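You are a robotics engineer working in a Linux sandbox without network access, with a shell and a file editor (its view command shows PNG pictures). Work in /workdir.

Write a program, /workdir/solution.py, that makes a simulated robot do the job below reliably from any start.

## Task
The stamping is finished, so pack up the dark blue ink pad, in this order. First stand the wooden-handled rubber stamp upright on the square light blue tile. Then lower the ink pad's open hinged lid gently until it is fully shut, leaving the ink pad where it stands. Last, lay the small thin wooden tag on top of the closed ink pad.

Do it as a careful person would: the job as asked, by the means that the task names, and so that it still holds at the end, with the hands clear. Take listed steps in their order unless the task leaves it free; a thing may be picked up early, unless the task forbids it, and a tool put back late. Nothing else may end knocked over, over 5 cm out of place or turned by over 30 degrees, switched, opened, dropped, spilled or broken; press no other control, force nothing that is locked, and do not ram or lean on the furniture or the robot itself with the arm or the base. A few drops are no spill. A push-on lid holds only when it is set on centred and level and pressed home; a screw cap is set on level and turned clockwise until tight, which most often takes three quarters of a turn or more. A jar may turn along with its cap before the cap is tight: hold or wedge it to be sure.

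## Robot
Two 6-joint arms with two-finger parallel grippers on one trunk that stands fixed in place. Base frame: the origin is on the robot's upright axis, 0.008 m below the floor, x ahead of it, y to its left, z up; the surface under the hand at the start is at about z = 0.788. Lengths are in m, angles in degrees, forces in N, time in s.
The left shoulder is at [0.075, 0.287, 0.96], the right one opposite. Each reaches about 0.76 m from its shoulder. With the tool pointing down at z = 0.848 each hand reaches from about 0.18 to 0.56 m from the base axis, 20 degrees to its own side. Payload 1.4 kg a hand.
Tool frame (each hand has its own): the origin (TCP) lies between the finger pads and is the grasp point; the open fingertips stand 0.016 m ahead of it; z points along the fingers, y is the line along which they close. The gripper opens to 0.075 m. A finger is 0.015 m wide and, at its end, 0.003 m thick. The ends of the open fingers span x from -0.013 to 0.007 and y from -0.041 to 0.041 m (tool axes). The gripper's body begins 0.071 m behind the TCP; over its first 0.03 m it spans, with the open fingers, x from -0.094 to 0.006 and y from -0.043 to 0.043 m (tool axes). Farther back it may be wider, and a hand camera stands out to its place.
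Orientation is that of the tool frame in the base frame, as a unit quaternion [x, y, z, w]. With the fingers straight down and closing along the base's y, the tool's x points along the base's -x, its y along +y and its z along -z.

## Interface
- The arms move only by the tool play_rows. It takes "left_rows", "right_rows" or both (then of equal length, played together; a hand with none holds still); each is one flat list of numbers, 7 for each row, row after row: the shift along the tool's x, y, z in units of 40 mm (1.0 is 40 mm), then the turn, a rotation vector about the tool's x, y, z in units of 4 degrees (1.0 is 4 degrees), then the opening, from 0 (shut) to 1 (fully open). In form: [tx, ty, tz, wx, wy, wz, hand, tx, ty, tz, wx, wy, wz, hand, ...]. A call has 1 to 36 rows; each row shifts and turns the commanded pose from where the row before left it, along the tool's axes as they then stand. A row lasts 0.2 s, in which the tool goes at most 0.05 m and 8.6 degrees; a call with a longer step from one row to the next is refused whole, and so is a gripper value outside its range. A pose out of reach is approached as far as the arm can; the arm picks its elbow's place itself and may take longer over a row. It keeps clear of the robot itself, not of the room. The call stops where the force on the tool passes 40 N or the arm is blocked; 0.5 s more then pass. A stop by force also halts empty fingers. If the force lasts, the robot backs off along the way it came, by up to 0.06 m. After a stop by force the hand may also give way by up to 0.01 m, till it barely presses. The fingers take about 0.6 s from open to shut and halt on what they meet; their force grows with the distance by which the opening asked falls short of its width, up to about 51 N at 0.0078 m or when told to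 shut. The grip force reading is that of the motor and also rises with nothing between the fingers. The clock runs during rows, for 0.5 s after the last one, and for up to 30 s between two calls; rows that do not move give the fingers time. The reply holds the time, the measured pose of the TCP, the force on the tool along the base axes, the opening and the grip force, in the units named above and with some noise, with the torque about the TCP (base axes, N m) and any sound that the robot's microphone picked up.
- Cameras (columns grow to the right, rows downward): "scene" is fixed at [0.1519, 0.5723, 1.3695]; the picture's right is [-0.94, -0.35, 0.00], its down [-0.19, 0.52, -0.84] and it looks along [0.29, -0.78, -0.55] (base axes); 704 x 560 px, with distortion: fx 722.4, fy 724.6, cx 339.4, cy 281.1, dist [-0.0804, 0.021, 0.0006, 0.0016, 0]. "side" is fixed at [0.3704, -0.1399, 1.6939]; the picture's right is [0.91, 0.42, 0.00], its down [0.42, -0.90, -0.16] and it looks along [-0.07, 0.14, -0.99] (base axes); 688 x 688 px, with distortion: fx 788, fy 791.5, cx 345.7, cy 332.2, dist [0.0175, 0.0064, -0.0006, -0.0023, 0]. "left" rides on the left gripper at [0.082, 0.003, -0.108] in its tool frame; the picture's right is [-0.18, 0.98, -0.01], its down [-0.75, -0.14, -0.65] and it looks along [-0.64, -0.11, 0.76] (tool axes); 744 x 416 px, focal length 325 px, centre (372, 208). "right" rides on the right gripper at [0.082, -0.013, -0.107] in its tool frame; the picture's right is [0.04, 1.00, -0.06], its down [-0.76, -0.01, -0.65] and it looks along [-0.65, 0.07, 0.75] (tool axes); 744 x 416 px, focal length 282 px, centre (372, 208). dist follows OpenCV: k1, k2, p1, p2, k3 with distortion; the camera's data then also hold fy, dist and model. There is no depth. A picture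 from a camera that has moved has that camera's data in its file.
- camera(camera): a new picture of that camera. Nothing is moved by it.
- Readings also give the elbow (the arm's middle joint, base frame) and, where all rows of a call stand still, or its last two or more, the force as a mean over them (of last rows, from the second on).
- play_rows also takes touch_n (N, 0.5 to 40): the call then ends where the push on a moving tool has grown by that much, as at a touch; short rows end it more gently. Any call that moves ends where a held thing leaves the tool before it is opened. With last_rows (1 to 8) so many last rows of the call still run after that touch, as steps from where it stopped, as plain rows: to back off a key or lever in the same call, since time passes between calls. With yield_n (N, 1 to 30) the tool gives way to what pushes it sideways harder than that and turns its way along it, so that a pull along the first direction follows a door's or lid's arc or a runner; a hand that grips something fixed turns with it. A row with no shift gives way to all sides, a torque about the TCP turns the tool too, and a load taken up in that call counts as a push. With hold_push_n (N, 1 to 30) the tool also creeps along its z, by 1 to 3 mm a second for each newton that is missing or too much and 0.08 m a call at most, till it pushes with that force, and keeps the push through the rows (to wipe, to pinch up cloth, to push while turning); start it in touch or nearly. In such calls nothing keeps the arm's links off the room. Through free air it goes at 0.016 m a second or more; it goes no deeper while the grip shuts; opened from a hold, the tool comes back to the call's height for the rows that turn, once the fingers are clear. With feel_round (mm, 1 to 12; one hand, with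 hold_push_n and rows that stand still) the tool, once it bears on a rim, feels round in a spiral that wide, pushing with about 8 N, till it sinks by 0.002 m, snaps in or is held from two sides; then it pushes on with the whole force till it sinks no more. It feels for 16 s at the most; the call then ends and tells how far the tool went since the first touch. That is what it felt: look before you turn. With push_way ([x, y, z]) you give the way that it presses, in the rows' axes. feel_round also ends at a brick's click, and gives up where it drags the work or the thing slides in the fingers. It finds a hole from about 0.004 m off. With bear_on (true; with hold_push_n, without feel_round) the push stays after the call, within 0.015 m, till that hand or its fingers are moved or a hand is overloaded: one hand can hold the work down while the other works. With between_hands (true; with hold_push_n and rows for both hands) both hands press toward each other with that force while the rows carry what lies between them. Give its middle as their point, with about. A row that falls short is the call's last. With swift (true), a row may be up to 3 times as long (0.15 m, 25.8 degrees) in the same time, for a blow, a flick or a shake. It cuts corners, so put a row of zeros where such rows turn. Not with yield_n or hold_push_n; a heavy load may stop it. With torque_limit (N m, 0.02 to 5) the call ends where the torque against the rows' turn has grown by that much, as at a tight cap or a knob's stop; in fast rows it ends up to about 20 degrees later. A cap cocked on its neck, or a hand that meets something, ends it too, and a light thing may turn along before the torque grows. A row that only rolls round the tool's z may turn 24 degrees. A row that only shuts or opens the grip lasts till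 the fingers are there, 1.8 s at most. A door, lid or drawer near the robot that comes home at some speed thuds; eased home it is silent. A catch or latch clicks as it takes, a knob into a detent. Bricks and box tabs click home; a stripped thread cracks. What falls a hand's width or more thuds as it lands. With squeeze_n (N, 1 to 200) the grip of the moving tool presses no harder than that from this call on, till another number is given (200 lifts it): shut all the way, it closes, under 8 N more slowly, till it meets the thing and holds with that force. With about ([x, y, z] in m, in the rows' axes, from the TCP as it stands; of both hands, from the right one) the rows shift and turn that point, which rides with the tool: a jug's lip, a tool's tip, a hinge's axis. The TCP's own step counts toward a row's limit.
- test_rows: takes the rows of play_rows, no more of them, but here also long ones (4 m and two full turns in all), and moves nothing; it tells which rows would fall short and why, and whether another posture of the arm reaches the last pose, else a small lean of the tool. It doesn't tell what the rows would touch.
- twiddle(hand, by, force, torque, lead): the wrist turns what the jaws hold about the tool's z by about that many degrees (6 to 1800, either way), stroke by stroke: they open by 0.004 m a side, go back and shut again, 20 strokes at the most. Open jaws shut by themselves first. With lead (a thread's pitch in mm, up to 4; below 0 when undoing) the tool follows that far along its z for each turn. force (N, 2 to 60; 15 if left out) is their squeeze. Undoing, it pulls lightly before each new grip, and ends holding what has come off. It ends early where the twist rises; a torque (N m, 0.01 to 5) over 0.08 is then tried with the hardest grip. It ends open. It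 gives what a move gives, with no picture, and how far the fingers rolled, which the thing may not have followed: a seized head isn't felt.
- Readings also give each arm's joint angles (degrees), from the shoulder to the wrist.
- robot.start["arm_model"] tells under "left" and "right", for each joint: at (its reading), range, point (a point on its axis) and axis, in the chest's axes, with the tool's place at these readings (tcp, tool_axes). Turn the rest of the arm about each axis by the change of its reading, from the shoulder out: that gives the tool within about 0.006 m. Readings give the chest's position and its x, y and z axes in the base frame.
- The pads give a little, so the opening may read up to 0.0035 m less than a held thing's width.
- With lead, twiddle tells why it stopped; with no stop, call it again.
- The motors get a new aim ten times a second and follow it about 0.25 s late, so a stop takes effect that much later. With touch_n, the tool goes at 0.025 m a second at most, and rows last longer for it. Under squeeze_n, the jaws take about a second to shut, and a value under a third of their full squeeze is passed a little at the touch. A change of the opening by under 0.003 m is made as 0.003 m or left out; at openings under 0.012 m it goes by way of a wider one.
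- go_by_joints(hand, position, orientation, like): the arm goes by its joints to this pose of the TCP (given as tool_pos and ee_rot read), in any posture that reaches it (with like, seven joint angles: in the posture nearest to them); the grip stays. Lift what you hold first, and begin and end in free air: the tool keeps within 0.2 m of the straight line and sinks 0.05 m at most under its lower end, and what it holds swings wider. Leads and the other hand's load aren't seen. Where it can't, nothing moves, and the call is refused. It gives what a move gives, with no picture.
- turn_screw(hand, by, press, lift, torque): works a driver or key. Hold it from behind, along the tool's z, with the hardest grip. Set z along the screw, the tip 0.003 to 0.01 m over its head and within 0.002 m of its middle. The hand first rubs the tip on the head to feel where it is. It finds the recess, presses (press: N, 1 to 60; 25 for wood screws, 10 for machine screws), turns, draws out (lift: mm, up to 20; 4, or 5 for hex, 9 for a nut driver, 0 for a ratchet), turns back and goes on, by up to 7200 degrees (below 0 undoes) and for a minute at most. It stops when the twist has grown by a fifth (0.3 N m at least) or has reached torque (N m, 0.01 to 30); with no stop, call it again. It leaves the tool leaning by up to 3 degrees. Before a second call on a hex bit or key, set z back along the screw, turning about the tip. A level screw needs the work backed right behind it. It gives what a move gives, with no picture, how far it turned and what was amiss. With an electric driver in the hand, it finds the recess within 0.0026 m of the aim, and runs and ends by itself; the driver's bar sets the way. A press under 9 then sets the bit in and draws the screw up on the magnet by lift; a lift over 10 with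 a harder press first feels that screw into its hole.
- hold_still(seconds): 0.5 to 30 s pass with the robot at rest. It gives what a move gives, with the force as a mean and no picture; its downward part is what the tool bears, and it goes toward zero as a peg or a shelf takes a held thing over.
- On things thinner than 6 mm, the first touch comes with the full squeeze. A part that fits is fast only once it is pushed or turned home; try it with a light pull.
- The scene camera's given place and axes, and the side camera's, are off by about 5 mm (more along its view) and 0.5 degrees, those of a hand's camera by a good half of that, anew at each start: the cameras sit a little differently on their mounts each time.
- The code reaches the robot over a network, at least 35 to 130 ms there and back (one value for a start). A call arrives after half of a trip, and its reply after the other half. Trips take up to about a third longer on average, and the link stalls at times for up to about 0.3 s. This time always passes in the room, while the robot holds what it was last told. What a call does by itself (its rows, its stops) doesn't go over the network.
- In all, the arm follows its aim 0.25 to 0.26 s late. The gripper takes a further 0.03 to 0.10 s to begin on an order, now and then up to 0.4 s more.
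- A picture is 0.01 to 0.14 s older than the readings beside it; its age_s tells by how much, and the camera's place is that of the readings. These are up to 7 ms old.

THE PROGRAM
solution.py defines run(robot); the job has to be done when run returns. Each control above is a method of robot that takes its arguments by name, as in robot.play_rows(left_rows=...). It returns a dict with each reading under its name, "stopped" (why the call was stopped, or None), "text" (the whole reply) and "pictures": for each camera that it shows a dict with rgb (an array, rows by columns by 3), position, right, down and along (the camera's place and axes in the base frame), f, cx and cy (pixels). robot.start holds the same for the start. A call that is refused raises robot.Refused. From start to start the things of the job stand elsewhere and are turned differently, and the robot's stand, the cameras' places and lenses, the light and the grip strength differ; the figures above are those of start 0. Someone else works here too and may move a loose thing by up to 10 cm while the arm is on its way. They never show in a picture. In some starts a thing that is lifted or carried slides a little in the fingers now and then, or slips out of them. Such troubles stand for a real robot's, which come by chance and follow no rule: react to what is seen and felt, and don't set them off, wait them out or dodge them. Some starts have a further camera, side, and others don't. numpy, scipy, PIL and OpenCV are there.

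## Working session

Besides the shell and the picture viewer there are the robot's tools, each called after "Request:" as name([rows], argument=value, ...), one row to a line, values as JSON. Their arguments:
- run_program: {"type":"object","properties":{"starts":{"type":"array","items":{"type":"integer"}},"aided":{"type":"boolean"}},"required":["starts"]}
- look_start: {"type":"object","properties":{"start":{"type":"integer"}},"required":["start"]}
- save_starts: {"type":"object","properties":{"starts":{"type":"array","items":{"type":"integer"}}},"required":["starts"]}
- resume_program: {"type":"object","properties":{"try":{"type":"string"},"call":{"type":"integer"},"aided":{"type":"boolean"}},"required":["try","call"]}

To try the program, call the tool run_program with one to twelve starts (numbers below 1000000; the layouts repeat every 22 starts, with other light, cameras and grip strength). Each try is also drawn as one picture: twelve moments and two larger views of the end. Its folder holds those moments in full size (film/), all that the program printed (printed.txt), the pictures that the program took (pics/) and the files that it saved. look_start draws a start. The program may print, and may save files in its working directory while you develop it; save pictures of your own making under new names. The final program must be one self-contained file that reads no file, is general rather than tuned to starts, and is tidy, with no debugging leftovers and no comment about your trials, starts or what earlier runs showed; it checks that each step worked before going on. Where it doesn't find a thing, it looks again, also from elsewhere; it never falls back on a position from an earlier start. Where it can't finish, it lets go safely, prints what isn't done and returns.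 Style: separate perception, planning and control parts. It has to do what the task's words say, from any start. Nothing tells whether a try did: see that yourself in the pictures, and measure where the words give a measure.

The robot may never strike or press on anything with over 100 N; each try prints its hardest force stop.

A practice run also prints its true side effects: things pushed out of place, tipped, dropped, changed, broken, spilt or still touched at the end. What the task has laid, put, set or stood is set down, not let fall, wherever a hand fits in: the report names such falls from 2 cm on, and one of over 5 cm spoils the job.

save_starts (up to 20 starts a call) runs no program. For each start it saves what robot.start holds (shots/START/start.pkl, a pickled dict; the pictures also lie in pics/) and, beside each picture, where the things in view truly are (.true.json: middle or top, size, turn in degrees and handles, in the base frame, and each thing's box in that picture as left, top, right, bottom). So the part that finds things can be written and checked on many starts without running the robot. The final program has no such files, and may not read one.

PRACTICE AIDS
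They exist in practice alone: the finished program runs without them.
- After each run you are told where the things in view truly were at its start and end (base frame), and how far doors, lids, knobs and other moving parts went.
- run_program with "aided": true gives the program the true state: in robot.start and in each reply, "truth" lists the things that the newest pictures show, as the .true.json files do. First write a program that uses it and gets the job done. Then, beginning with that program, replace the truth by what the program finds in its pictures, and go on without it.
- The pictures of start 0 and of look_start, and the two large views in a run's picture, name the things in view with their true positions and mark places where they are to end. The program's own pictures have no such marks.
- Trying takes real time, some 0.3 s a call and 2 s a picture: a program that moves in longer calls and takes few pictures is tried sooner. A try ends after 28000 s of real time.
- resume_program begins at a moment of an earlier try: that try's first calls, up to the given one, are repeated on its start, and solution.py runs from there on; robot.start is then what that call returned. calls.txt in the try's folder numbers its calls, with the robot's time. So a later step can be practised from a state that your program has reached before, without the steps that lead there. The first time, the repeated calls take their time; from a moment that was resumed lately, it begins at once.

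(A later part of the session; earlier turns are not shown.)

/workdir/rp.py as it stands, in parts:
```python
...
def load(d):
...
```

Request:
run_program(starts=[70,71,72,73,74,75,76,77,78,79,80])

```text
start 70: the program ran to its end; ended at 332 s after 212 calls; force stops 1, the hardest at 40 N; side effects: none; picture: runs/040_start70/film.png
truly, at the start (base frame, m): rubber stamp middle [0.489, -0.027, 0.83], turned -84.0 degrees; drip tile middle [0.388, -0.201, 0.785], turned -116.0 degrees; ink pad lid middle [0.535, -0.022, 0.784], turned to 180.0 degrees (shut 0.0, open 180.0); wooden tag middle [0.454, 0.151, 0.783], turned -5.0 degrees; ink pad middle [0.462, -0.029, 0.789], turned -84.0 degrees; button middle [0.505, -0.216, 0.783], turned -41.0 degrees; button middle [0.531, -0.207, 0.783], turned 17.0 degrees; button middle [0.525, -0.294, 0.783], turned 125.0 degrees; short jute-wrapped can middle [0.597, 0.107, 0.815], turned -139.0 degrees; wide blue brush middle [0.486, 0.373, 0.788], turned -68.0 degrees; button middle [0.562, -0.235, 0.783], turned 68.0 degrees; crayon middle [0.513, -0.389, 0.786], turned -63.0 degrees; tall jute-wrapped can middle [0.667, 0.136, 0.836], turned -76.0 degrees; red paint pot middle [0.622, 0.286, 0.804], turned -100.0 degrees; thin red brush middle [0.516, 0.412, 0.785], turned -74.0 degrees; button middle [0.622, -0.294, 0.783], turned -8.0 degrees
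truly, at the end (base frame, m): rubber stamp middle [0.385, -0.203, 0.822], turned -84.0 degrees; drip tile middle [0.388, -0.201, 0.785], turned -116.0 degrees; ink pad lid middle [0.465, -0.029, 0.795], turned to 0.0 degrees (shut 0.0, open 180.0); wooden tag middle [0.481, -0.027, 0.799], turned -83.0 degrees; ink pad middle [0.465, -0.029, 0.789], turned -83.0 degrees; button middle [0.505, -0.216, 0.783], turned -41.0 degrees; button middle [0.531, -0.207, 0.783], turned 17.0 degrees; short jute-wrapped can middle [0.597, 0.107, 0.815], turned -139.0 degrees; button middle [0.525, -0.294, 0.783], turned 125.0 degrees; button middle [0.562, -0.235, 0.783], turned 68.0 degrees; wide blue brush middle [0.486, 0.373, 0.788], turned -68.0 degrees; tall jute-wrapped can middle [0.667, 0.136, 0.836], turned -76.0 degrees; crayon middle [0.513, -0.389, 0.786], turned -63.0 degrees; red paint pot middle [0.622, 0.286, 0.804], turned -100.0 degrees; thin red brush middle [0.516, 0.412, 0.785], turned -74.0 degrees; button middle [0.622, -0.294, 0.783], turned -8.0 degrees
truly, parts that move: ink pad lid turns from 0 (shut) to 180 (open) degrees: 180 at the start, -0 to 180 on the way, 0 at the end; loaded hot glue stick slides from 0 (shut) to 46 (open) mm: 0 at the start, 0 to 0 on the way, 0 at the end; glue gun trigger turns from 0 (shut) to 24 (open) degrees: -0 at the start, -0 to -0 on the way, -0 at the end
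Setback: the tag is no longer where it was
The stamp stands on the tile, the ink pad is shut and the tag lies on it.

start 71: the program ran to its end; ended at 291 s after 185 calls; force stops 0; side effects: none; picture: runs/040_start71/film.png
truly, at the start (base frame, m): rubber stamp middle [0.567, -0.071, 0.837], turned -87.0 degrees; drip tile middle [0.384, -0.165, 0.791], turned 36.0 degrees; ink pad lid middle [0.583, -0.07, 0.833], turned to 90.7 degrees (shut 0.0, open 180.0); wooden tag middle [0.36, 0.026, 0.79], turned 126.0 degrees; ink pad middle [0.541, -0.072, 0.795], turned -87.0 degrees; button middle [0.571, -0.357, 0.79], turned 1.0 degrees; button middle [0.574, -0.399, 0.79], turned 66.0 degrees; button middle [0.645, -0.215, 0.79], turned -45.0 degrees
truly, at the end (base frame, m): rubber stamp middle [0.382, -0.165, 0.829], turned -83.0 degrees; drip tile middle [0.384, -0.165, 0.791], turned 36.0 degrees; ink pad lid middle [0.546, -0.072, 0.802], turned to 0.0 degrees (shut 0.0, open 180.0); wooden tag middle [0.563, -0.071, 0.806], turned 93.0 degrees; ink pad middle [0.546, -0.072, 0.795], turned -87.0 degrees; wide blue brush middle [0.526, 0.379, 0.795], turned -64.0 degrees; button middle [0.571, -0.357, 0.79], turned 1.0 degrees; button middle [0.574, -0.399, 0.79], turned 66.0 degrees; crayon middle [0.583, -0.471, 0.792], turned -126.0 degrees; thin red brush middle [0.62, 0.382, 0.792], turned -88.0 degrees; button middle [0.645, -0.215, 0.79], turned -45.0 degrees; button middle [0.666, -0.308, 0.79], turned 14.0 degrees; button middle [0.669, -0.221, 0.79], turned -123.0 degrees; sponge middle [0.613, 0.582, 0.805]; eraser middle [0.648, -0.526, 0.794], turned -27.0 degrees
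truly, parts that move: ink pad lid turns from 0 (shut) to 180 (open) degrees: 90.7 at the start, -0 to 93.7 on the way, 0 at the end; glue gun trigger turns from 0 (shut) to 24 (open) degrees: -0 at the start, -0 to -0 on the way, -0 at the end
Setback: the tag is no longer where it was
The stamp stands on the tile, the ink pad is shut and the tag lies on it.

start 72: the program ran to its end; ended at 209 s after 141 calls; force stops 0; side effects: none; picture: runs/040_start72/film.png
truly, at the start (base frame, m): rubber stamp middle [0.672, -0.067, 0.831], turned -92.0 degrees; drip tile middle [0.574, -0.191, 0.785], turned -108.0 degrees; ink pad lid middle [0.687, -0.068, 0.827], turned to 90.7 degrees (shut 0.0, open 180.0); wooden tag middle [0.504, 0.102, 0.784], turned -53.0 degrees; ink pad middle [0.645, -0.067, 0.789], turned -92.0 degrees
truly, at the end (base frame, m): rubber stamp middle [0.574, -0.192, 0.823], turned -92.0 degrees; drip tile middle [0.574, -0.191, 0.785], turned -108.0 degrees; ink pad lid middle [0.647, -0.067, 0.796], turned to 0.0 degrees (shut 0.0, open 180.0); wooden tag middle [0.656, -0.066, 0.8], turned -54.0 degrees; ink pad middle [0.647, -0.067, 0.789], turned -92.0 degrees; button middle [0.697, -0.23, 0.784], turned 11.0 degrees; button middle [0.721, -0.196, 0.784], turned -86.0 degrees; button middle [0.694, -0.281, 0.784], turned 57.0 degrees; short jute-wrapped can middle [0.799, -0.029, 0.817], turned -124.0 degrees; wide blue brush middle [0.695, 0.359, 0.788], turned -86.0 degrees; button middle [0.784, -0.245, 0.784], turned 14.0 degrees; button middle [0.742, -0.334, 0.784], turned 93.0 degrees; tall jute-wrapped can middle [0.856, 0.08, 0.837], turned -70.0 degrees; crayon middle [0.68, -0.434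, 0.786], turned -139.0 degrees; thin red brush middle [0.753, 0.365, 0.786], turned -69.0 degrees
truly, parts that move: ink pad lid turns from 0 (shut) to 180 (open) degrees: 90.7 at the start, -0 to 92.5 on the way, 0 at the end; loaded hot glue stick slides from 0 (shut) to 46 (open) mm: 0 at the start, 0 to 0 on the way, 0 at the end; glue gun trigger turns from 0 (shut) to 24 (open) degrees: -0 at the start, -0 to -0 on the way, -0 at the end
The stamp stands on the tile, the ink pad is shut and the tag lies on it.

start 73: the program ran to its end; ended at 338 s after 220 calls; force stops 0; side effects: none; picture: runs/040_start73/film.png
truly, at the start (base frame, m): rubber stamp middle [0.719, 0.041, 0.835], turned -90.0 degrees; drip tile middle [0.594, -0.044, 0.79], turned 172.0 degrees; ink pad lid middle [0.766, 0.041, 0.79], turned to 180.0 degrees (shut 0.0, open 180.0); wooden tag middle [0.522, 0.252, 0.789], turned -17.0 degrees; ink pad middle [0.693, 0.041, 0.794], turned -90.0 degrees
truly, at the end (base frame, m): rubber stamp middle [0.592, -0.043, 0.828], turned -84.0 degrees; drip tile middle [0.594, -0.044, 0.79], turned 172.0 degrees; ink pad lid middle [0.695, 0.039, 0.8], turned to -0.0 degrees (shut 0.0, open 180.0); wooden tag middle [0.703, 0.042, 0.804], turned -38.0 degrees; ink pad middle [0.695, 0.039, 0.794], turned -91.0 degrees; button middle [0.713, -0.223, 0.789], turned 81.0 degrees; button middle [0.742, -0.124, 0.789], turned -43.0 degrees; button middle [0.779, -0.113, 0.789], turned -97.0 degrees; short jute-wrapped can middle [0.806, 0.142, 0.82], turned -93.0 degrees; button middle [0.785, -0.262, 0.789], turned 24.0 degrees; button middle [0.814, -0.161, 0.789], turned 7.0 degrees; crayon middle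 [0.729, -0.39, 0.791], turned -133.0 degrees
truly, parts that move: ink pad lid turns from 0 (shut) to 180 (open) degrees: 180 at the start, -0 to 180 on the way, -0 at the end; glue gun trigger turns from 0 (shut) to 24 (open) degrees: -0 at the start, -0 to -0 on the way, -0 at the end; loaded hot glue stick slides from 0 (shut) to 46 (open) mm: 0 at the start, 0 to 0 on the way, 0 at the end
The stamp stands on the tile, the ink pad is shut and the tag lies on it.

start 74: the program ran to its end; ended at 217 s after 143 calls; force stops 0; side effects: none; picture: runs/040_start74/film.png
truly, at the start (base frame, m): rubber stamp middle [0.722, 0.09, 0.83], turned -83.0 degrees; drip tile middle [0.545, -0.032, 0.785], turned -170.0 degrees; ink pad lid middle [0.738, 0.092, 0.827], turned to 90.7 degrees (shut 0.0, open 180.0); wooden tag middle [0.527, 0.12, 0.784], turned 113.0 degrees; ink pad middle [0.696, 0.087, 0.789], turned -83.0 degrees
truly, at the end (base frame, m): rubber stamp middle [0.542, -0.033, 0.822], turned -82.0 degrees; drip tile middle [0.545, -0.032, 0.785], turned -170.0 degrees; ink pad lid middle [0.697, 0.088, 0.795], turned to -0.0 degrees (shut 0.0, open 180.0); wooden tag middle [0.706, 0.09, 0.799], turned 134.0 degrees; ink pad middle [0.697, 0.088, 0.789], turned -83.0 degrees; button middle [0.773, -0.124, 0.784], turned 113.0 degrees; crayon middle [0.746, -0.282, 0.786], turned -101.0 degrees; tall jute-wrapped can middle [0.781, 0.27, 0.839], turned -81.0 degrees; button middle [0.824, -0.138, 0.784], turned -94.0 degrees; button middle [0.829, -0.084, 0.784], turned 60.0 degrees; button middle [0.844, -0.117, 0.784], turned -58.0 degrees; button middle [0.844, -0.197, 0.784], turned 146.0 degrees; short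 jute-wrapped can middle [0.863, 0.151, 0.816], turned -122.0 degrees
truly, parts that move: ink pad lid turns from 0 (shut) to 180 (open) degrees: 90.7 at the start, -0 to 93.8 on the way, -0 at the end; glue gun trigger turns from 0 (shut) to 24 (open) degrees: -0 at the start, -0 to -0 on the way, -0 at the end
The stamp stands on the tile, the ink pad is shut and the tag lies on it.

start 75: the program ran to its end; ended at 231 s after 141 calls; force stops 0; side effects: none; picture: runs/040_start75/film.png
truly, at the start (base frame, m): rubber stamp middle [0.508, -0.085, 0.838], turned -88.0 degrees; drip tile middle [0.404, -0.205, 0.793], turned 66.0 degrees; ink pad lid middle [0.523, -0.085, 0.834], turned to 90.7 degrees (shut 0.0, open 180.0); wooden tag middle [0.342, 0.122, 0.791], turned 91.0 degrees; ink pad middle [0.481, -0.087, 0.797], turned -88.0 degrees; button middle [0.524, -0.283, 0.792], turned -41.0 degrees; button middle [0.534, -0.314, 0.792], turned 6.0 degrees; button middle [0.562, -0.238, 0.792], turned -38.0 degrees; button middle [0.587, -0.337, 0.792], turned 26.0 degrees; button middle [0.581, -0.364, 0.792], turned 140.0 degrees; tall jute-wrapped can middle [0.646, 0.039, 0.845], turned -83.0 degrees; crayon middle [0.538, -0.455, 0.794], turned -61.0 degrees
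truly, at the end (base frame, m): rubber stamp middle [0.4, -0.206, 0.83], turned -86.0 degrees; drip tile middle [0.404, -0.205, 0.793], turned 66.0 degrees; ink pad lid middle [0.484, -0.087, 0.803], turned to 0.0 degrees (shut 0.0, open 180.0); wooden tag middle [0.498, -0.086, 0.807], turned 93.0 degrees; ink pad middle [0.484, -0.087, 0.797], turned -88.0 degrees; button middle [0.524, -0.283, 0.792], turned -41.0 degrees; button middle [0.562, -0.238, 0.792], turned -38.0 degrees; button middle [0.534, -0.314, 0.792], turned 6.0 degrees; tall jute-wrapped can middle [0.646, 0.039, 0.845], turned -83.0 degrees
truly, parts that move: ink pad lid turns from 0 (shut) to 180 (open) degrees: 90.7 at the start, -0 to 91.8 on the way, 0 at the end; loaded hot glue stick slides from 0 (shut) to 46 (open) mm: 0 at the start, 0 to 0 on the way, 0 at the end
The stamp stands on the tile, the ink pad is shut and the tag lies on it.

start 76: the program ran to its end; ended at 333 s after 207 calls; force stops 0; side effects: none; picture: runs/040_start76/film.png
truly, at the start (base frame, m): rubber stamp middle [0.504, -0.05, 0.828], turned -89.0 degrees; drip tile middle [0.294, -0.039, 0.783], turned -168.0 degrees; ink pad lid middle [0.551, -0.05, 0.783], turned to 180.0 degrees (shut 0.0, open 180.0); wooden tag middle [0.458, 0.153, 0.782], turned -4.0 degrees; ink pad middle [0.478, -0.051, 0.787], turned -89.0 degrees; button middle [0.537, -0.233, 0.782], turned -52.0 degrees; button middle [0.54, -0.284, 0.782], turned -51.0 degrees; tall jute-wrapped can middle [0.589, 0.101, 0.835], turned -138.0 degrees; button middle [0.583, -0.258, 0.782], turned 23.0 degrees; button middle [0.578, -0.299, 0.782], turned 79.0 degrees; button middle [0.607, -0.331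, 0.782], turned -47.0 degrees; short jute-wrapped can middle [0.645, 0.002, 0.815], turned -62.0 degrees
truly, at the end (base frame, m): rubber stamp middle [0.293, -0.037, 0.82], turned -109.0 degrees; drip tile middle [0.294, -0.039, 0.783], turned -168.0 degrees; ink pad lid middle [0.48, -0.05, 0.793], turned to 0.0 degrees (shut 0.0, open 180.0); wooden tag middle [0.503, -0.049, 0.797], turned -88.0 degrees; ink pad middle [0.48, -0.05, 0.787], turned -87.0 degrees; wide blue brush middle [0.495, 0.415, 0.786], turned -74.0 degrees; button middle [0.54, -0.284, 0.782], turned -51.0 degrees; button middle [0.537, -0.233, 0.782], turned -52.0 degrees; button middle [0.578, -0.299, 0.782], turned 79.0 degrees; thin red brush middle [0.572, 0.392, 0.783], turned -77.0 degrees; button middle [0.583, -0.258, 0.782], turned 23.0 degrees; button middle [0.607, -0.331, 0.782], turned -47.0 degrees; crayon middle [0.583, -0.473, 0.784], turned -87.0 degrees; eraser middle [0.53, -0.551, 0.786], turned -87.0 degrees; hot glue gun middle [0.652, -0.438, 0.832], turned 91.0 degrees; loaded hot glue stick middle [0.653, -0.484, 0.884], slid to 0.0 (shut 0.0, open 0.046)
truly, parts that move: ink pad lid turns from 0 (shut) to 180 (open) degrees: 180 at the start, 0 to 180 on the way, 0 at the end; loaded hot glue stick slides from 0 (shut) to 46 (open) mm: 0 at the start, 0 to 0 on the way, 0 at the end; glue gun trigger turns from 0 (shut) to 24 (open) degrees: -0 at the start, -0 to -0 on the way, -0 at the end
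Setback: the tag is not to be seen
The stamp stands on the tile, the ink pad is shut and the tag lies on it.

start 77: the program ran to its end; ended at 267 s after 174 calls; force stops 0; side effects: none; picture: runs/040_start77/film.png
truly, at the start (base frame, m): rubber stamp middle [0.433, -0.085, 0.833], turned -90.0 degrees; drip tile middle [0.295, -0.012, 0.787], turned 87.0 degrees; ink pad lid middle [0.48, -0.085, 0.787], turned to 180.0 degrees (shut 0.0, open 180.0); wooden tag middle [0.457, 0.123, 0.786], turned 173.0 degrees; ink pad middle [0.407, -0.086, 0.791], turned -90.0 degrees; button middle [0.41, -0.309, 0.786], turned -46.0 degrees; button middle [0.474, -0.295, 0.786], turned -114.0 degrees; button middle [0.414, -0.403, 0.786], turned 130.0 degrees; button middle [0.521, -0.305, 0.786], turned 53.0 degrees; tall jute-wrapped can middle [0.578, 0.023, 0.839], turned -118.0 degrees; wide blue brush middle [0.406, 0.384, 0.79], turned -94.0 degrees; button middle [0.544, -0.356, 0.786], turned -28.0 degrees; short jute-wrapped can middle [0.594, -0.054, 0.819], turned -114.0 degrees; crayon middle [0.489, -0.446, 0.788], turned -81.0 degrees; thin red brush middle [0.509, 0.351, 0.788], turned -91.0 degrees; red paint pot middle [0.577, 0.312, 0.807], turned -72.0 degrees
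truly, at the end (base frame, m): rubber stamp middle [0.293, -0.013, 0.825], turned -62.0 degrees; drip tile middle [0.295, -0.012, 0.787], turned 87.0 degrees; ink pad lid middle [0.403, -0.089, 0.798], turned to 0.0 degrees (shut 0.0, open 180.0); wooden tag middle [0.415, -0.089, 0.802], turned 88.0 degrees; ink pad middle [0.403, -0.089, 0.791], turned -92.0 degrees; button middle [0.41, -0.309, 0.786], turned -46.0 degrees; button middle [0.474, -0.295, 0.786], turned -114.0 degrees; tall jute-wrapped can middle [0.578, 0.023, 0.839], turned -118.0 degrees; wide blue brush middle [0.406, 0.384, 0.79], turned -94.0 degrees; short jute-wrapped can middle [0.594, -0.054, 0.819], turned -114.0 degrees; button middle [0.521, -0.305, 0.786], turned 53.0 degrees; button middle [0.414, -0.403, 0.786], turned 130.0 degrees; thin red brush middle [0.509, 0.351, 0.788], turned -91.0 degrees; red paint pot middle [0.577, 0.312, 0.807], turned -72.0 degrees; button middle [0.544, -0.356, 0.786], turned -28.0 degrees
truly, parts that move: ink pad lid turns from 0 (shut) to 180 (open) degrees: 180 at the start, -0 to 180 on the way, 0 at the end; glue gun trigger turns from 0 (shut) to 24 (open) degrees: -0 at the start, -0 to -0 on the way, -0 at the end; loaded hot glue stick slides from 0 (shut) to 46 (open) mm: 0 at the start, 0 to 0 on the way, 0 at the end
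The stamp stands on the tile, the ink pad is shut and the tag lies on it.

start 78: the program ran to its end; ended at 259 s after 167 calls; force stops 0; side effects: none; picture: runs/040_start78/film.png
truly, at the start (base frame, m): rubber stamp middle [0.485, -0.025, 0.826], turned -89.0 degrees; drip tile middle [0.279, -0.049, 0.781], turned 32.0 degrees; ink pad lid middle [0.501, -0.025, 0.823], turned to 90.7 degrees (shut 0.0, open 180.0); wooden tag middle [0.44, 0.11, 0.78], turned 130.0 degrees; ink pad middle [0.458, -0.026, 0.785], turned -89.0 degrees; button middle [0.504, -0.248, 0.78], turned -1.0 degrees; button middle [0.553, -0.226, 0.78], turned -14.0 degrees; crayon middle [0.487, -0.368, 0.782], turned -119.0 degrees; button middle [0.587, -0.205, 0.78], turned -80.0 degrees; tall jute-wrapped can middle [0.624, 0.149, 0.832], turned -115.0 degrees; button middle [0.566, -0.282, 0.78], turned 13.0 degrees; button middle [0.543, -0.337, 0.78], turned 101.0 degrees; wide blue brush middle [0.446, 0.439, 0.784], turned -121.0 degrees
truly, at the end (base frame, m): rubber stamp middle [0.278, -0.042, 0.819], turned -164.0 degrees; drip tile middle [0.279, -0.049, 0.781], turned 32.0 degrees; ink pad lid middle [0.46, -0.026, 0.792], turned to -0.0 degrees (shut 0.0, open 180.0); wooden tag middle [0.472, -0.027, 0.795], turned 91.0 degrees; ink pad middle [0.46, -0.026, 0.785], turned -88.0 degrees; button middle [0.504, -0.248, 0.78], turned -1.0 degrees; button middle [0.553, -0.226, 0.78], turned -14.0 degrees; button middle [0.587, -0.205, 0.78], turned -80.0 degrees; tall jute-wrapped can middle [0.624, 0.149, 0.832], turned -115.0 degrees; crayon middle [0.487, -0.368, 0.782], turned -119.0 degrees; button middle [0.566, -0.282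, 0.78], turned 13.0 degrees; button middle [0.543, -0.337, 0.78], turned 101.0 degrees; wide blue brush middle [0.446, 0.439, 0.784], turned -121.0 degrees
truly, parts that move: ink pad lid turns from 0 (shut) to 180 (open) degrees: 90.7 at the start, -0 to 92.5 on the way, -0 at the end; glue gun trigger turns from 0 (shut) to 24 (open) degrees: -0 at the start, -0 to -0 on the way, -0 at the end
Setback: the tag is no longer where it was
The stamp stands on the tile, the ink pad is shut and the tag lies on it.

start 79: the program ran to its end; ended at 279 s after 176 calls; force stops 0; side effects: none; picture: runs/040_start79/film.png
truly, at the start (base frame, m): rubber stamp middle [0.474, -0.079, 0.83], turned -95.0 degrees; drip tile middle [0.345, -0.048, 0.784], turned -139.0 degrees; ink pad lid middle [0.521, -0.084, 0.784], turned to 180.0 degrees (shut 0.0, open 180.0); wooden tag middle [0.331, 0.079, 0.783], turned 128.0 degrees; ink pad middle [0.448, -0.077, 0.788], turned -95.0 degrees; button middle [0.435, -0.271, 0.783], turned -9.0 degrees; button middle [0.5, -0.258, 0.783], turned 41.0 degrees; button middle [0.439, -0.327, 0.783], turned 136.0 degrees; button middle [0.453, -0.377, 0.783], turned -1.0 degrees; button middle [0.548, -0.324, 0.783], turned -104.0 degrees; tall jute-wrapped can middle [0.632, 0.093, 0.838], turned -63.0 degrees; crayon middle [0.451, -0.474, 0.785], turned -60.0 degrees; wide blue brush middle [0.535, 0.357, 0.787], turned -88.0 degrees; short jute-wrapped can middle [0.667, 0.004, 0.815], turned -56.0 degrees
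truly, at the end (base frame, m): rubber stamp middle [0.343, -0.05, 0.822], turned -94.0 degrees; drip tile middle [0.345, -0.048, 0.784], turned -139.0 degrees; ink pad lid middle [0.443, -0.078, 0.795], turned to -0.0 degrees (shut 0.0, open 180.0); wooden tag middle [0.451, -0.08, 0.799], turned 85.0 degrees; ink pad middle [0.443, -0.078, 0.788], turned -95.0 degrees; button middle [0.435, -0.271, 0.783], turned -9.0 degrees; button middle [0.5, -0.258, 0.783], turned 41.0 degrees; button middle [0.439, -0.327, 0.783], turned 136.0 degrees; button middle [0.453, -0.377, 0.783], turned -1.0 degrees; tall jute-wrapped can middle [0.632, 0.093, 0.838], turned -63.0 degrees; button middle [0.548, -0.324, 0.783], turned -104.0 degrees; wide blue brush middle [0.535, 0.357, 0.787], turned -88.0 degrees
truly, parts that move: ink pad lid turns from 0 (shut) to 180 (open) degrees: 180 at the start, -0 to 180 on the way, -0 at the end; glue gun trigger turns from 0 (shut) to 24 (open) degrees: -0 at the start, -0 to -0 on the way, -0 at the end
The stamp stands on the tile, the ink pad is shut and the tag lies on it.

start 80: the program ran to its end; ended at 277 s after 175 calls; force stops 0; side effects: none; picture: runs/040_start80/film.png
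truly, at the start (base frame, m): rubber stamp middle [0.511, -0.037, 0.821], turned -83.0 degrees; drip tile middle [0.342, -0.066, 0.775], turned 72.0 degrees; ink pad lid middle [0.557, -0.031, 0.775], turned to 180.0 degrees (shut 0.0, open 180.0); wooden tag middle [0.392, 0.224, 0.774], turned 33.0 degrees; ink pad middle [0.485, -0.04, 0.779], turned -83.0 degrees; button middle [0.56, -0.218, 0.774], turned 15.0 degrees; tall jute-wrapped can middle [0.612, 0.17, 0.827], turned -44.0 degrees; button middle [0.561, -0.303, 0.774], turned 108.0 degrees; button middle [0.584, -0.297, 0.774], turned -13.0 degrees; wide blue brush middle [0.444, 0.444, 0.779], turned -73.0 degrees; button middle [0.636, -0.199, 0.774], turned -52.0 degrees
truly, at the end (base frame, m): rubber stamp middle [0.342, -0.067, 0.813], turned -78.0 degrees; drip tile middle [0.342, -0.066, 0.775], turned 72.0 degrees; ink pad lid middle [0.484, -0.044, 0.786], turned to 0.0 degrees (shut 0.0, open 180.0); wooden tag middle [0.497, -0.041, 0.79], turned -74.0 degrees; ink pad middle [0.484, -0.044, 0.779], turned -85.0 degrees; button middle [0.56, -0.218, 0.774], turned 15.0 degrees; tall jute-wrapped can middle [0.612, 0.17, 0.827], turned -44.0 degrees; button middle [0.561, -0.303, 0.774], turned 108.0 degrees; wide blue brush middle [0.444, 0.444, 0.779], turned -73.0 degrees; button middle [0.584, -0.297, 0.774], turned -13.0 degrees
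truly, parts that move: ink pad lid turns from 0 (shut) to 180 (open) degrees: 180 at the start, -0 to 180 on the way, 0 at the end; glue gun trigger turns from 0 (shut) to 24 (open) degrees: -0 at the start, -0 to -0 on the way, -0 at the end; loaded hot glue stick slides from 0 (shut) to 46 (open) mm: 0 at the start, 0 to 0 on the way, 0 at the end
The stamp stands on the tile, the ink pad is shut and the tag lies on it.
```

View /workdir/runs/040_start76/film.png

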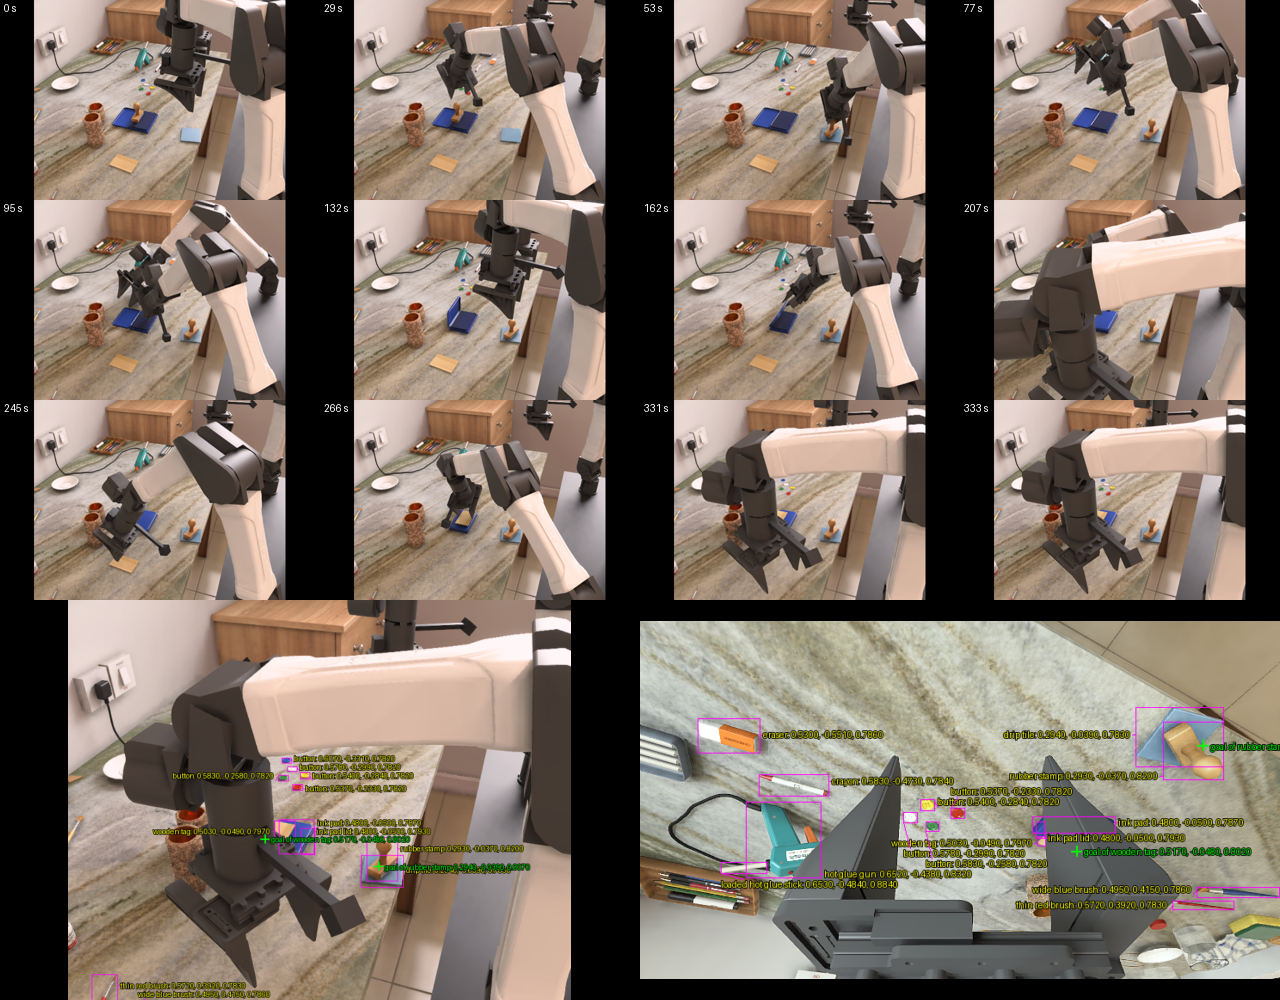

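```bash
cd /workdir; ls runs/040_start76 runs/040_start76/film; ls runs/040_start76/pics | grep png | tr '\n' ' '; echo; cut -c1-150 runs/040_start76/calls.txt | tail -75; grep -n -i "stop" runs/040_start70/calls.txt | cut -c1-300
```

```text
runs/040_start76:
calls.txt
film
film.png
pics
printed.txt
solution.py

runs/040_start76/film:
00_0s.png
01_29s.png
02_53s.png
03_77s.png
04_95s.png
05_132s.png
06_162s.png
07_207s.png
08_245s.png
09_266s.png
10_331s.png
11_333s.png
000_left.png 000_right.png 000_scene.png 000_side.png 002_scene.png 003_side.png 004_left.png 005_right.png 007_left.png 008_right.png 010_left.png 011_right.png 014_left.png 015_right.png 019_left.png 022_left.png 024_scene.png 025_side.png 026_left.png 028_scene.png 029_side.png 030_left.png 038_scene.png 039_side.png 040_left.png 041_right.png 043_scene.png 044_side.png 045_left.png 054_scene.png 055_side.png 056_left.png 057_right.png 060_right.png 061_left.png 063_right.png 064_left.png 067_scene.png 068_side.png 069_right.png 070_left.png 104_scene.png 105_side.png 106_left.png 107_right.png 111_left.png 114_left.png 116_scene.png 117_side.png 118_left.png 120_left.png 124_left.png 127_scene.png 128_side.png 129_left.png 140_scene.png 141_side.png 142_left.png 143_right.png 147_right.png 149_right.png 151_scene.png 152_side.png 153_right.png 164_scene.png 165_side.png 166_left.png 167_right.png 170_left.png 173_left.png 175_scene.png 176_side.png 177_left.png 179_scene.png 180_side.png 181_left.png 188_scene.png 189_side.png 190_left.png 191_right.png 193_scene.png 194_side.png 195_left.png 203_scene.png 204_side.png 205_left.png 206_right.png 208_left.png 209_right.png 211_left.png 212_right.png 215_scene.png 216_side.png 217_left.png 218_right.png 220_scene.png 221_side.png 222_left.png 223_right.png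 225_left.png 226_right.png 228_left.png 229_right.png 232_scene.png 233_side.png 234_left.png 235_right.png 
133 213.7 s play_rows
134 215.1 s play_rows
135 216.5 s play_rows
136 217.9 s play_rows
137 221.2 s play_rows
138 222.8 s play_rows
139 224.2 s play_rows
140 228.0 s play_rows
141 228.1 s camera
142 228.2 s camera
143 228.3 s camera
144 230.0 s camera
145 236.6 s play_rows
146 239.4 s play_rows
147 239.4 s camera
148 242.2 s play_rows
149 242.3 s camera
150 245.3 s play_rows
151 245.4 s camera
152 245.5 s camera
153 245.6 s camera
154 248.6 s play_rows
155 248.7 s camera
156 248.8 s camera
157 248.9 s camera
158 251.9 s play_rows
159 253.5 s play_rows
160 255.1 s play_rows
161 257.5 s play_rows
162 261.9 s play_rows
163 262.0 s camera
164 262.1 s camera
165 262.2 s camera
166 262.9 s camera
167 266.4 s play_rows
168 266.4 s camera
169 266.5 s camera
170 266.6 s camera
171 269.1 s play_rows
172 270.9 s play_rows
173 273.9 s play_rows
174 275.7 s play_rows
175 277.1 s play_rows
176 281.9 s play_rows
177 282.0 s camera
178 282.1 s camera
179 282.2 s camera
180 283.8 s camera
181 287.8 s play_rows
182 287.9 s camera
183 289.6 s camera
184 293.8 s play_rows
185 293.9 s camera
186 295.5 s camera
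187 301.2 s play_rows
188 301.2 s camera
189 301.3 s camera
190 301.4 s camera
191 303.1 s camera
192 314.3 s play_rows
193 314.3 s camera
194 314.4 s camera
195 314.5 s camera
196 316.1 s camera
197 319.6 s play_rows
198 319.7 s camera
199 321.3 s camera
200 324.9 s play_rows
201 325.0 s camera
202 326.7 s camera
203 331.2 s play_rows
204 331.3 s camera
205 331.4 s camera
206 331.5 s camera
207 333.1 s camera
```

```bash
cd /workdir && cat > z76.py <<'EOF'
import json,cv2,numpy as np,sys,os
run=sys.argv[1]; P=np.array(eval(sys.argv[2])); names=sys.argv[3:]
tiles=[]
for n in names:
    im=cv2.imread(f'runs/{run}/pics/{n}.png'); j=f'runs/{run}/pics/{n}.json'
    if not os.path.exists(j): j=f'runs/{run}/pics/000_{n.split("_")[1]}.json'
    c=json.load(open(j)); d=P-np.array(c['position']); z=d@c['along']
    u,v=c['cx']+c['f']*(d@c['right'])/z, c['cy']+c['f']*(d@c['down'])/z
    h=0.09*c['f']/z; s=200/h
    t=cv2.warpAffine(im,np.array([[s,0,200-s*u],[0,s,200-s*v]]),(400,400),flags=cv2.INTER_CUBIC)
    cv2.putText(t,n,(5,18),0,0.6,(0,0,255),2); tiles.append(t)
while len(tiles)%4: tiles.append(tiles[0]*0)
cv2.imwrite('v/z.png',np.vstack([np.hstack(tiles[i:i+4]) for i in range(0,len(tiles),4)]))
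EOF
python3 z76.py 040_start76 0.48,-0.05,0.795 165_side 204_side 216_side 233_side 206_right 209_right 212_right 229_right && echo ok
```

```text
ok
```

View /workdir/v/z.png

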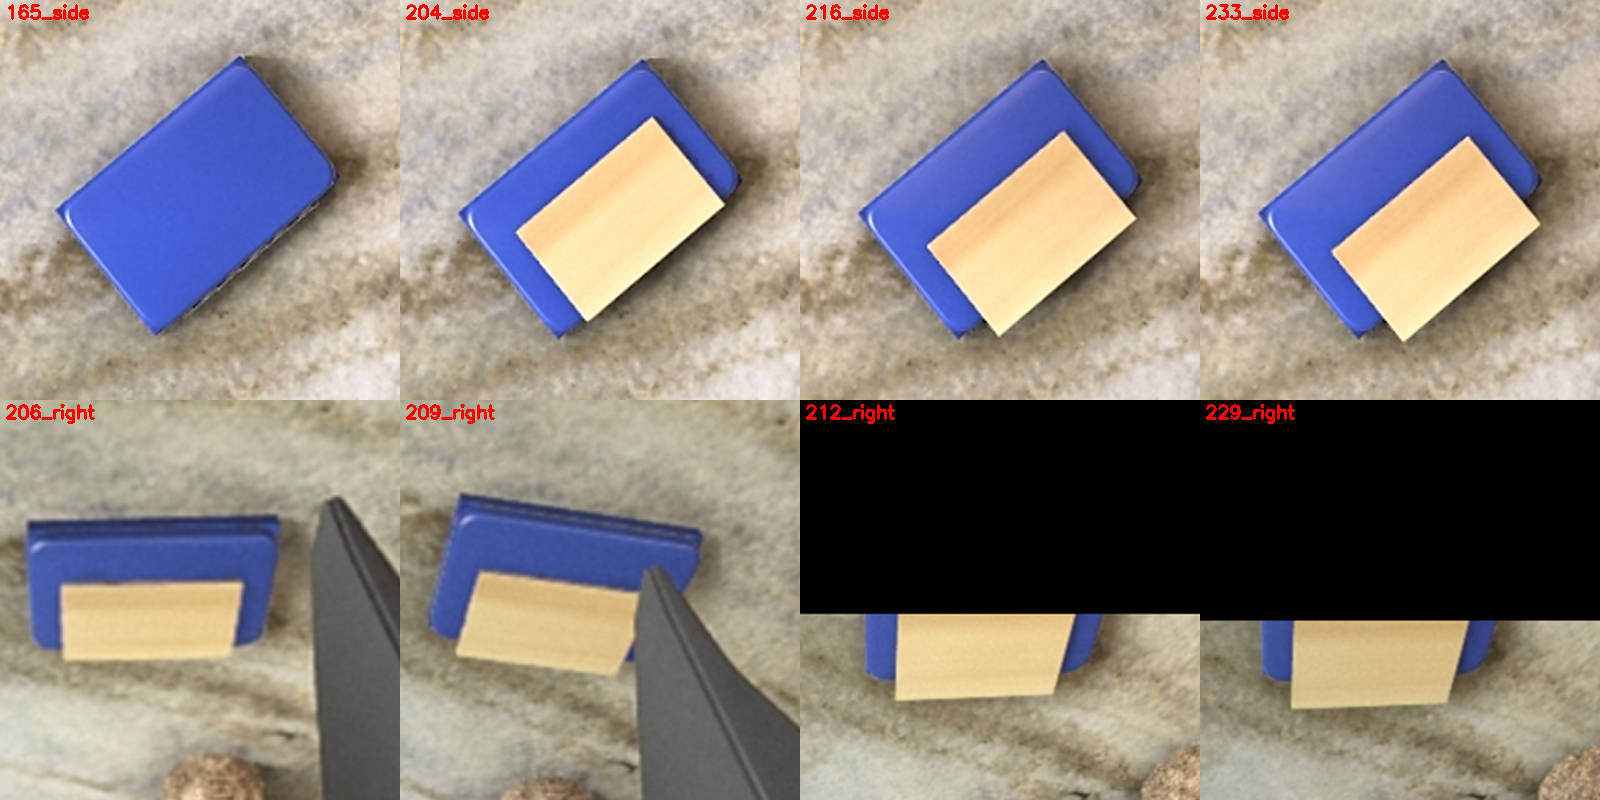

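```bash
cd /workdir && grep -n -B9 -A6 "go_by_joints" runs/040_start70/calls.txt | cut -c1-200; ls runs/040_start70/film; cat runs/040_start70/printed.txt; cmp solution.py final1.py && echo same
```

```text
125-125 198.0 s play_rows
126-126 198.1 s camera
127-127 201.2 s play_rows
128-128 201.2 s camera
129-129 201.3 s camera
130-130 201.4 s camera
131-131 206.3 s play_rows
132-132 207.7 s play_rows
133-133 209.3 s play_rows
134:134 210.1 s go_by_joints
135-135 213.5 s play_rows
136-136 215.0 s play_rows
137-137 216.4 s play_rows
138-138 220.1 s play_rows
139-139 220.2 s camera
140-140 220.2 s camera
00_0s.png
01_30s.png
02_51s.png
03_71s.png
04_95s.png
05_119s.png
06_150s.png
07_184s.png
08_220s.png
09_249s.png
10_291s.png
11_332s.png
Setback: the tag is no longer where it was
The stamp stands on the tile, the ink pad is shut and the tag lies on it.
same
```

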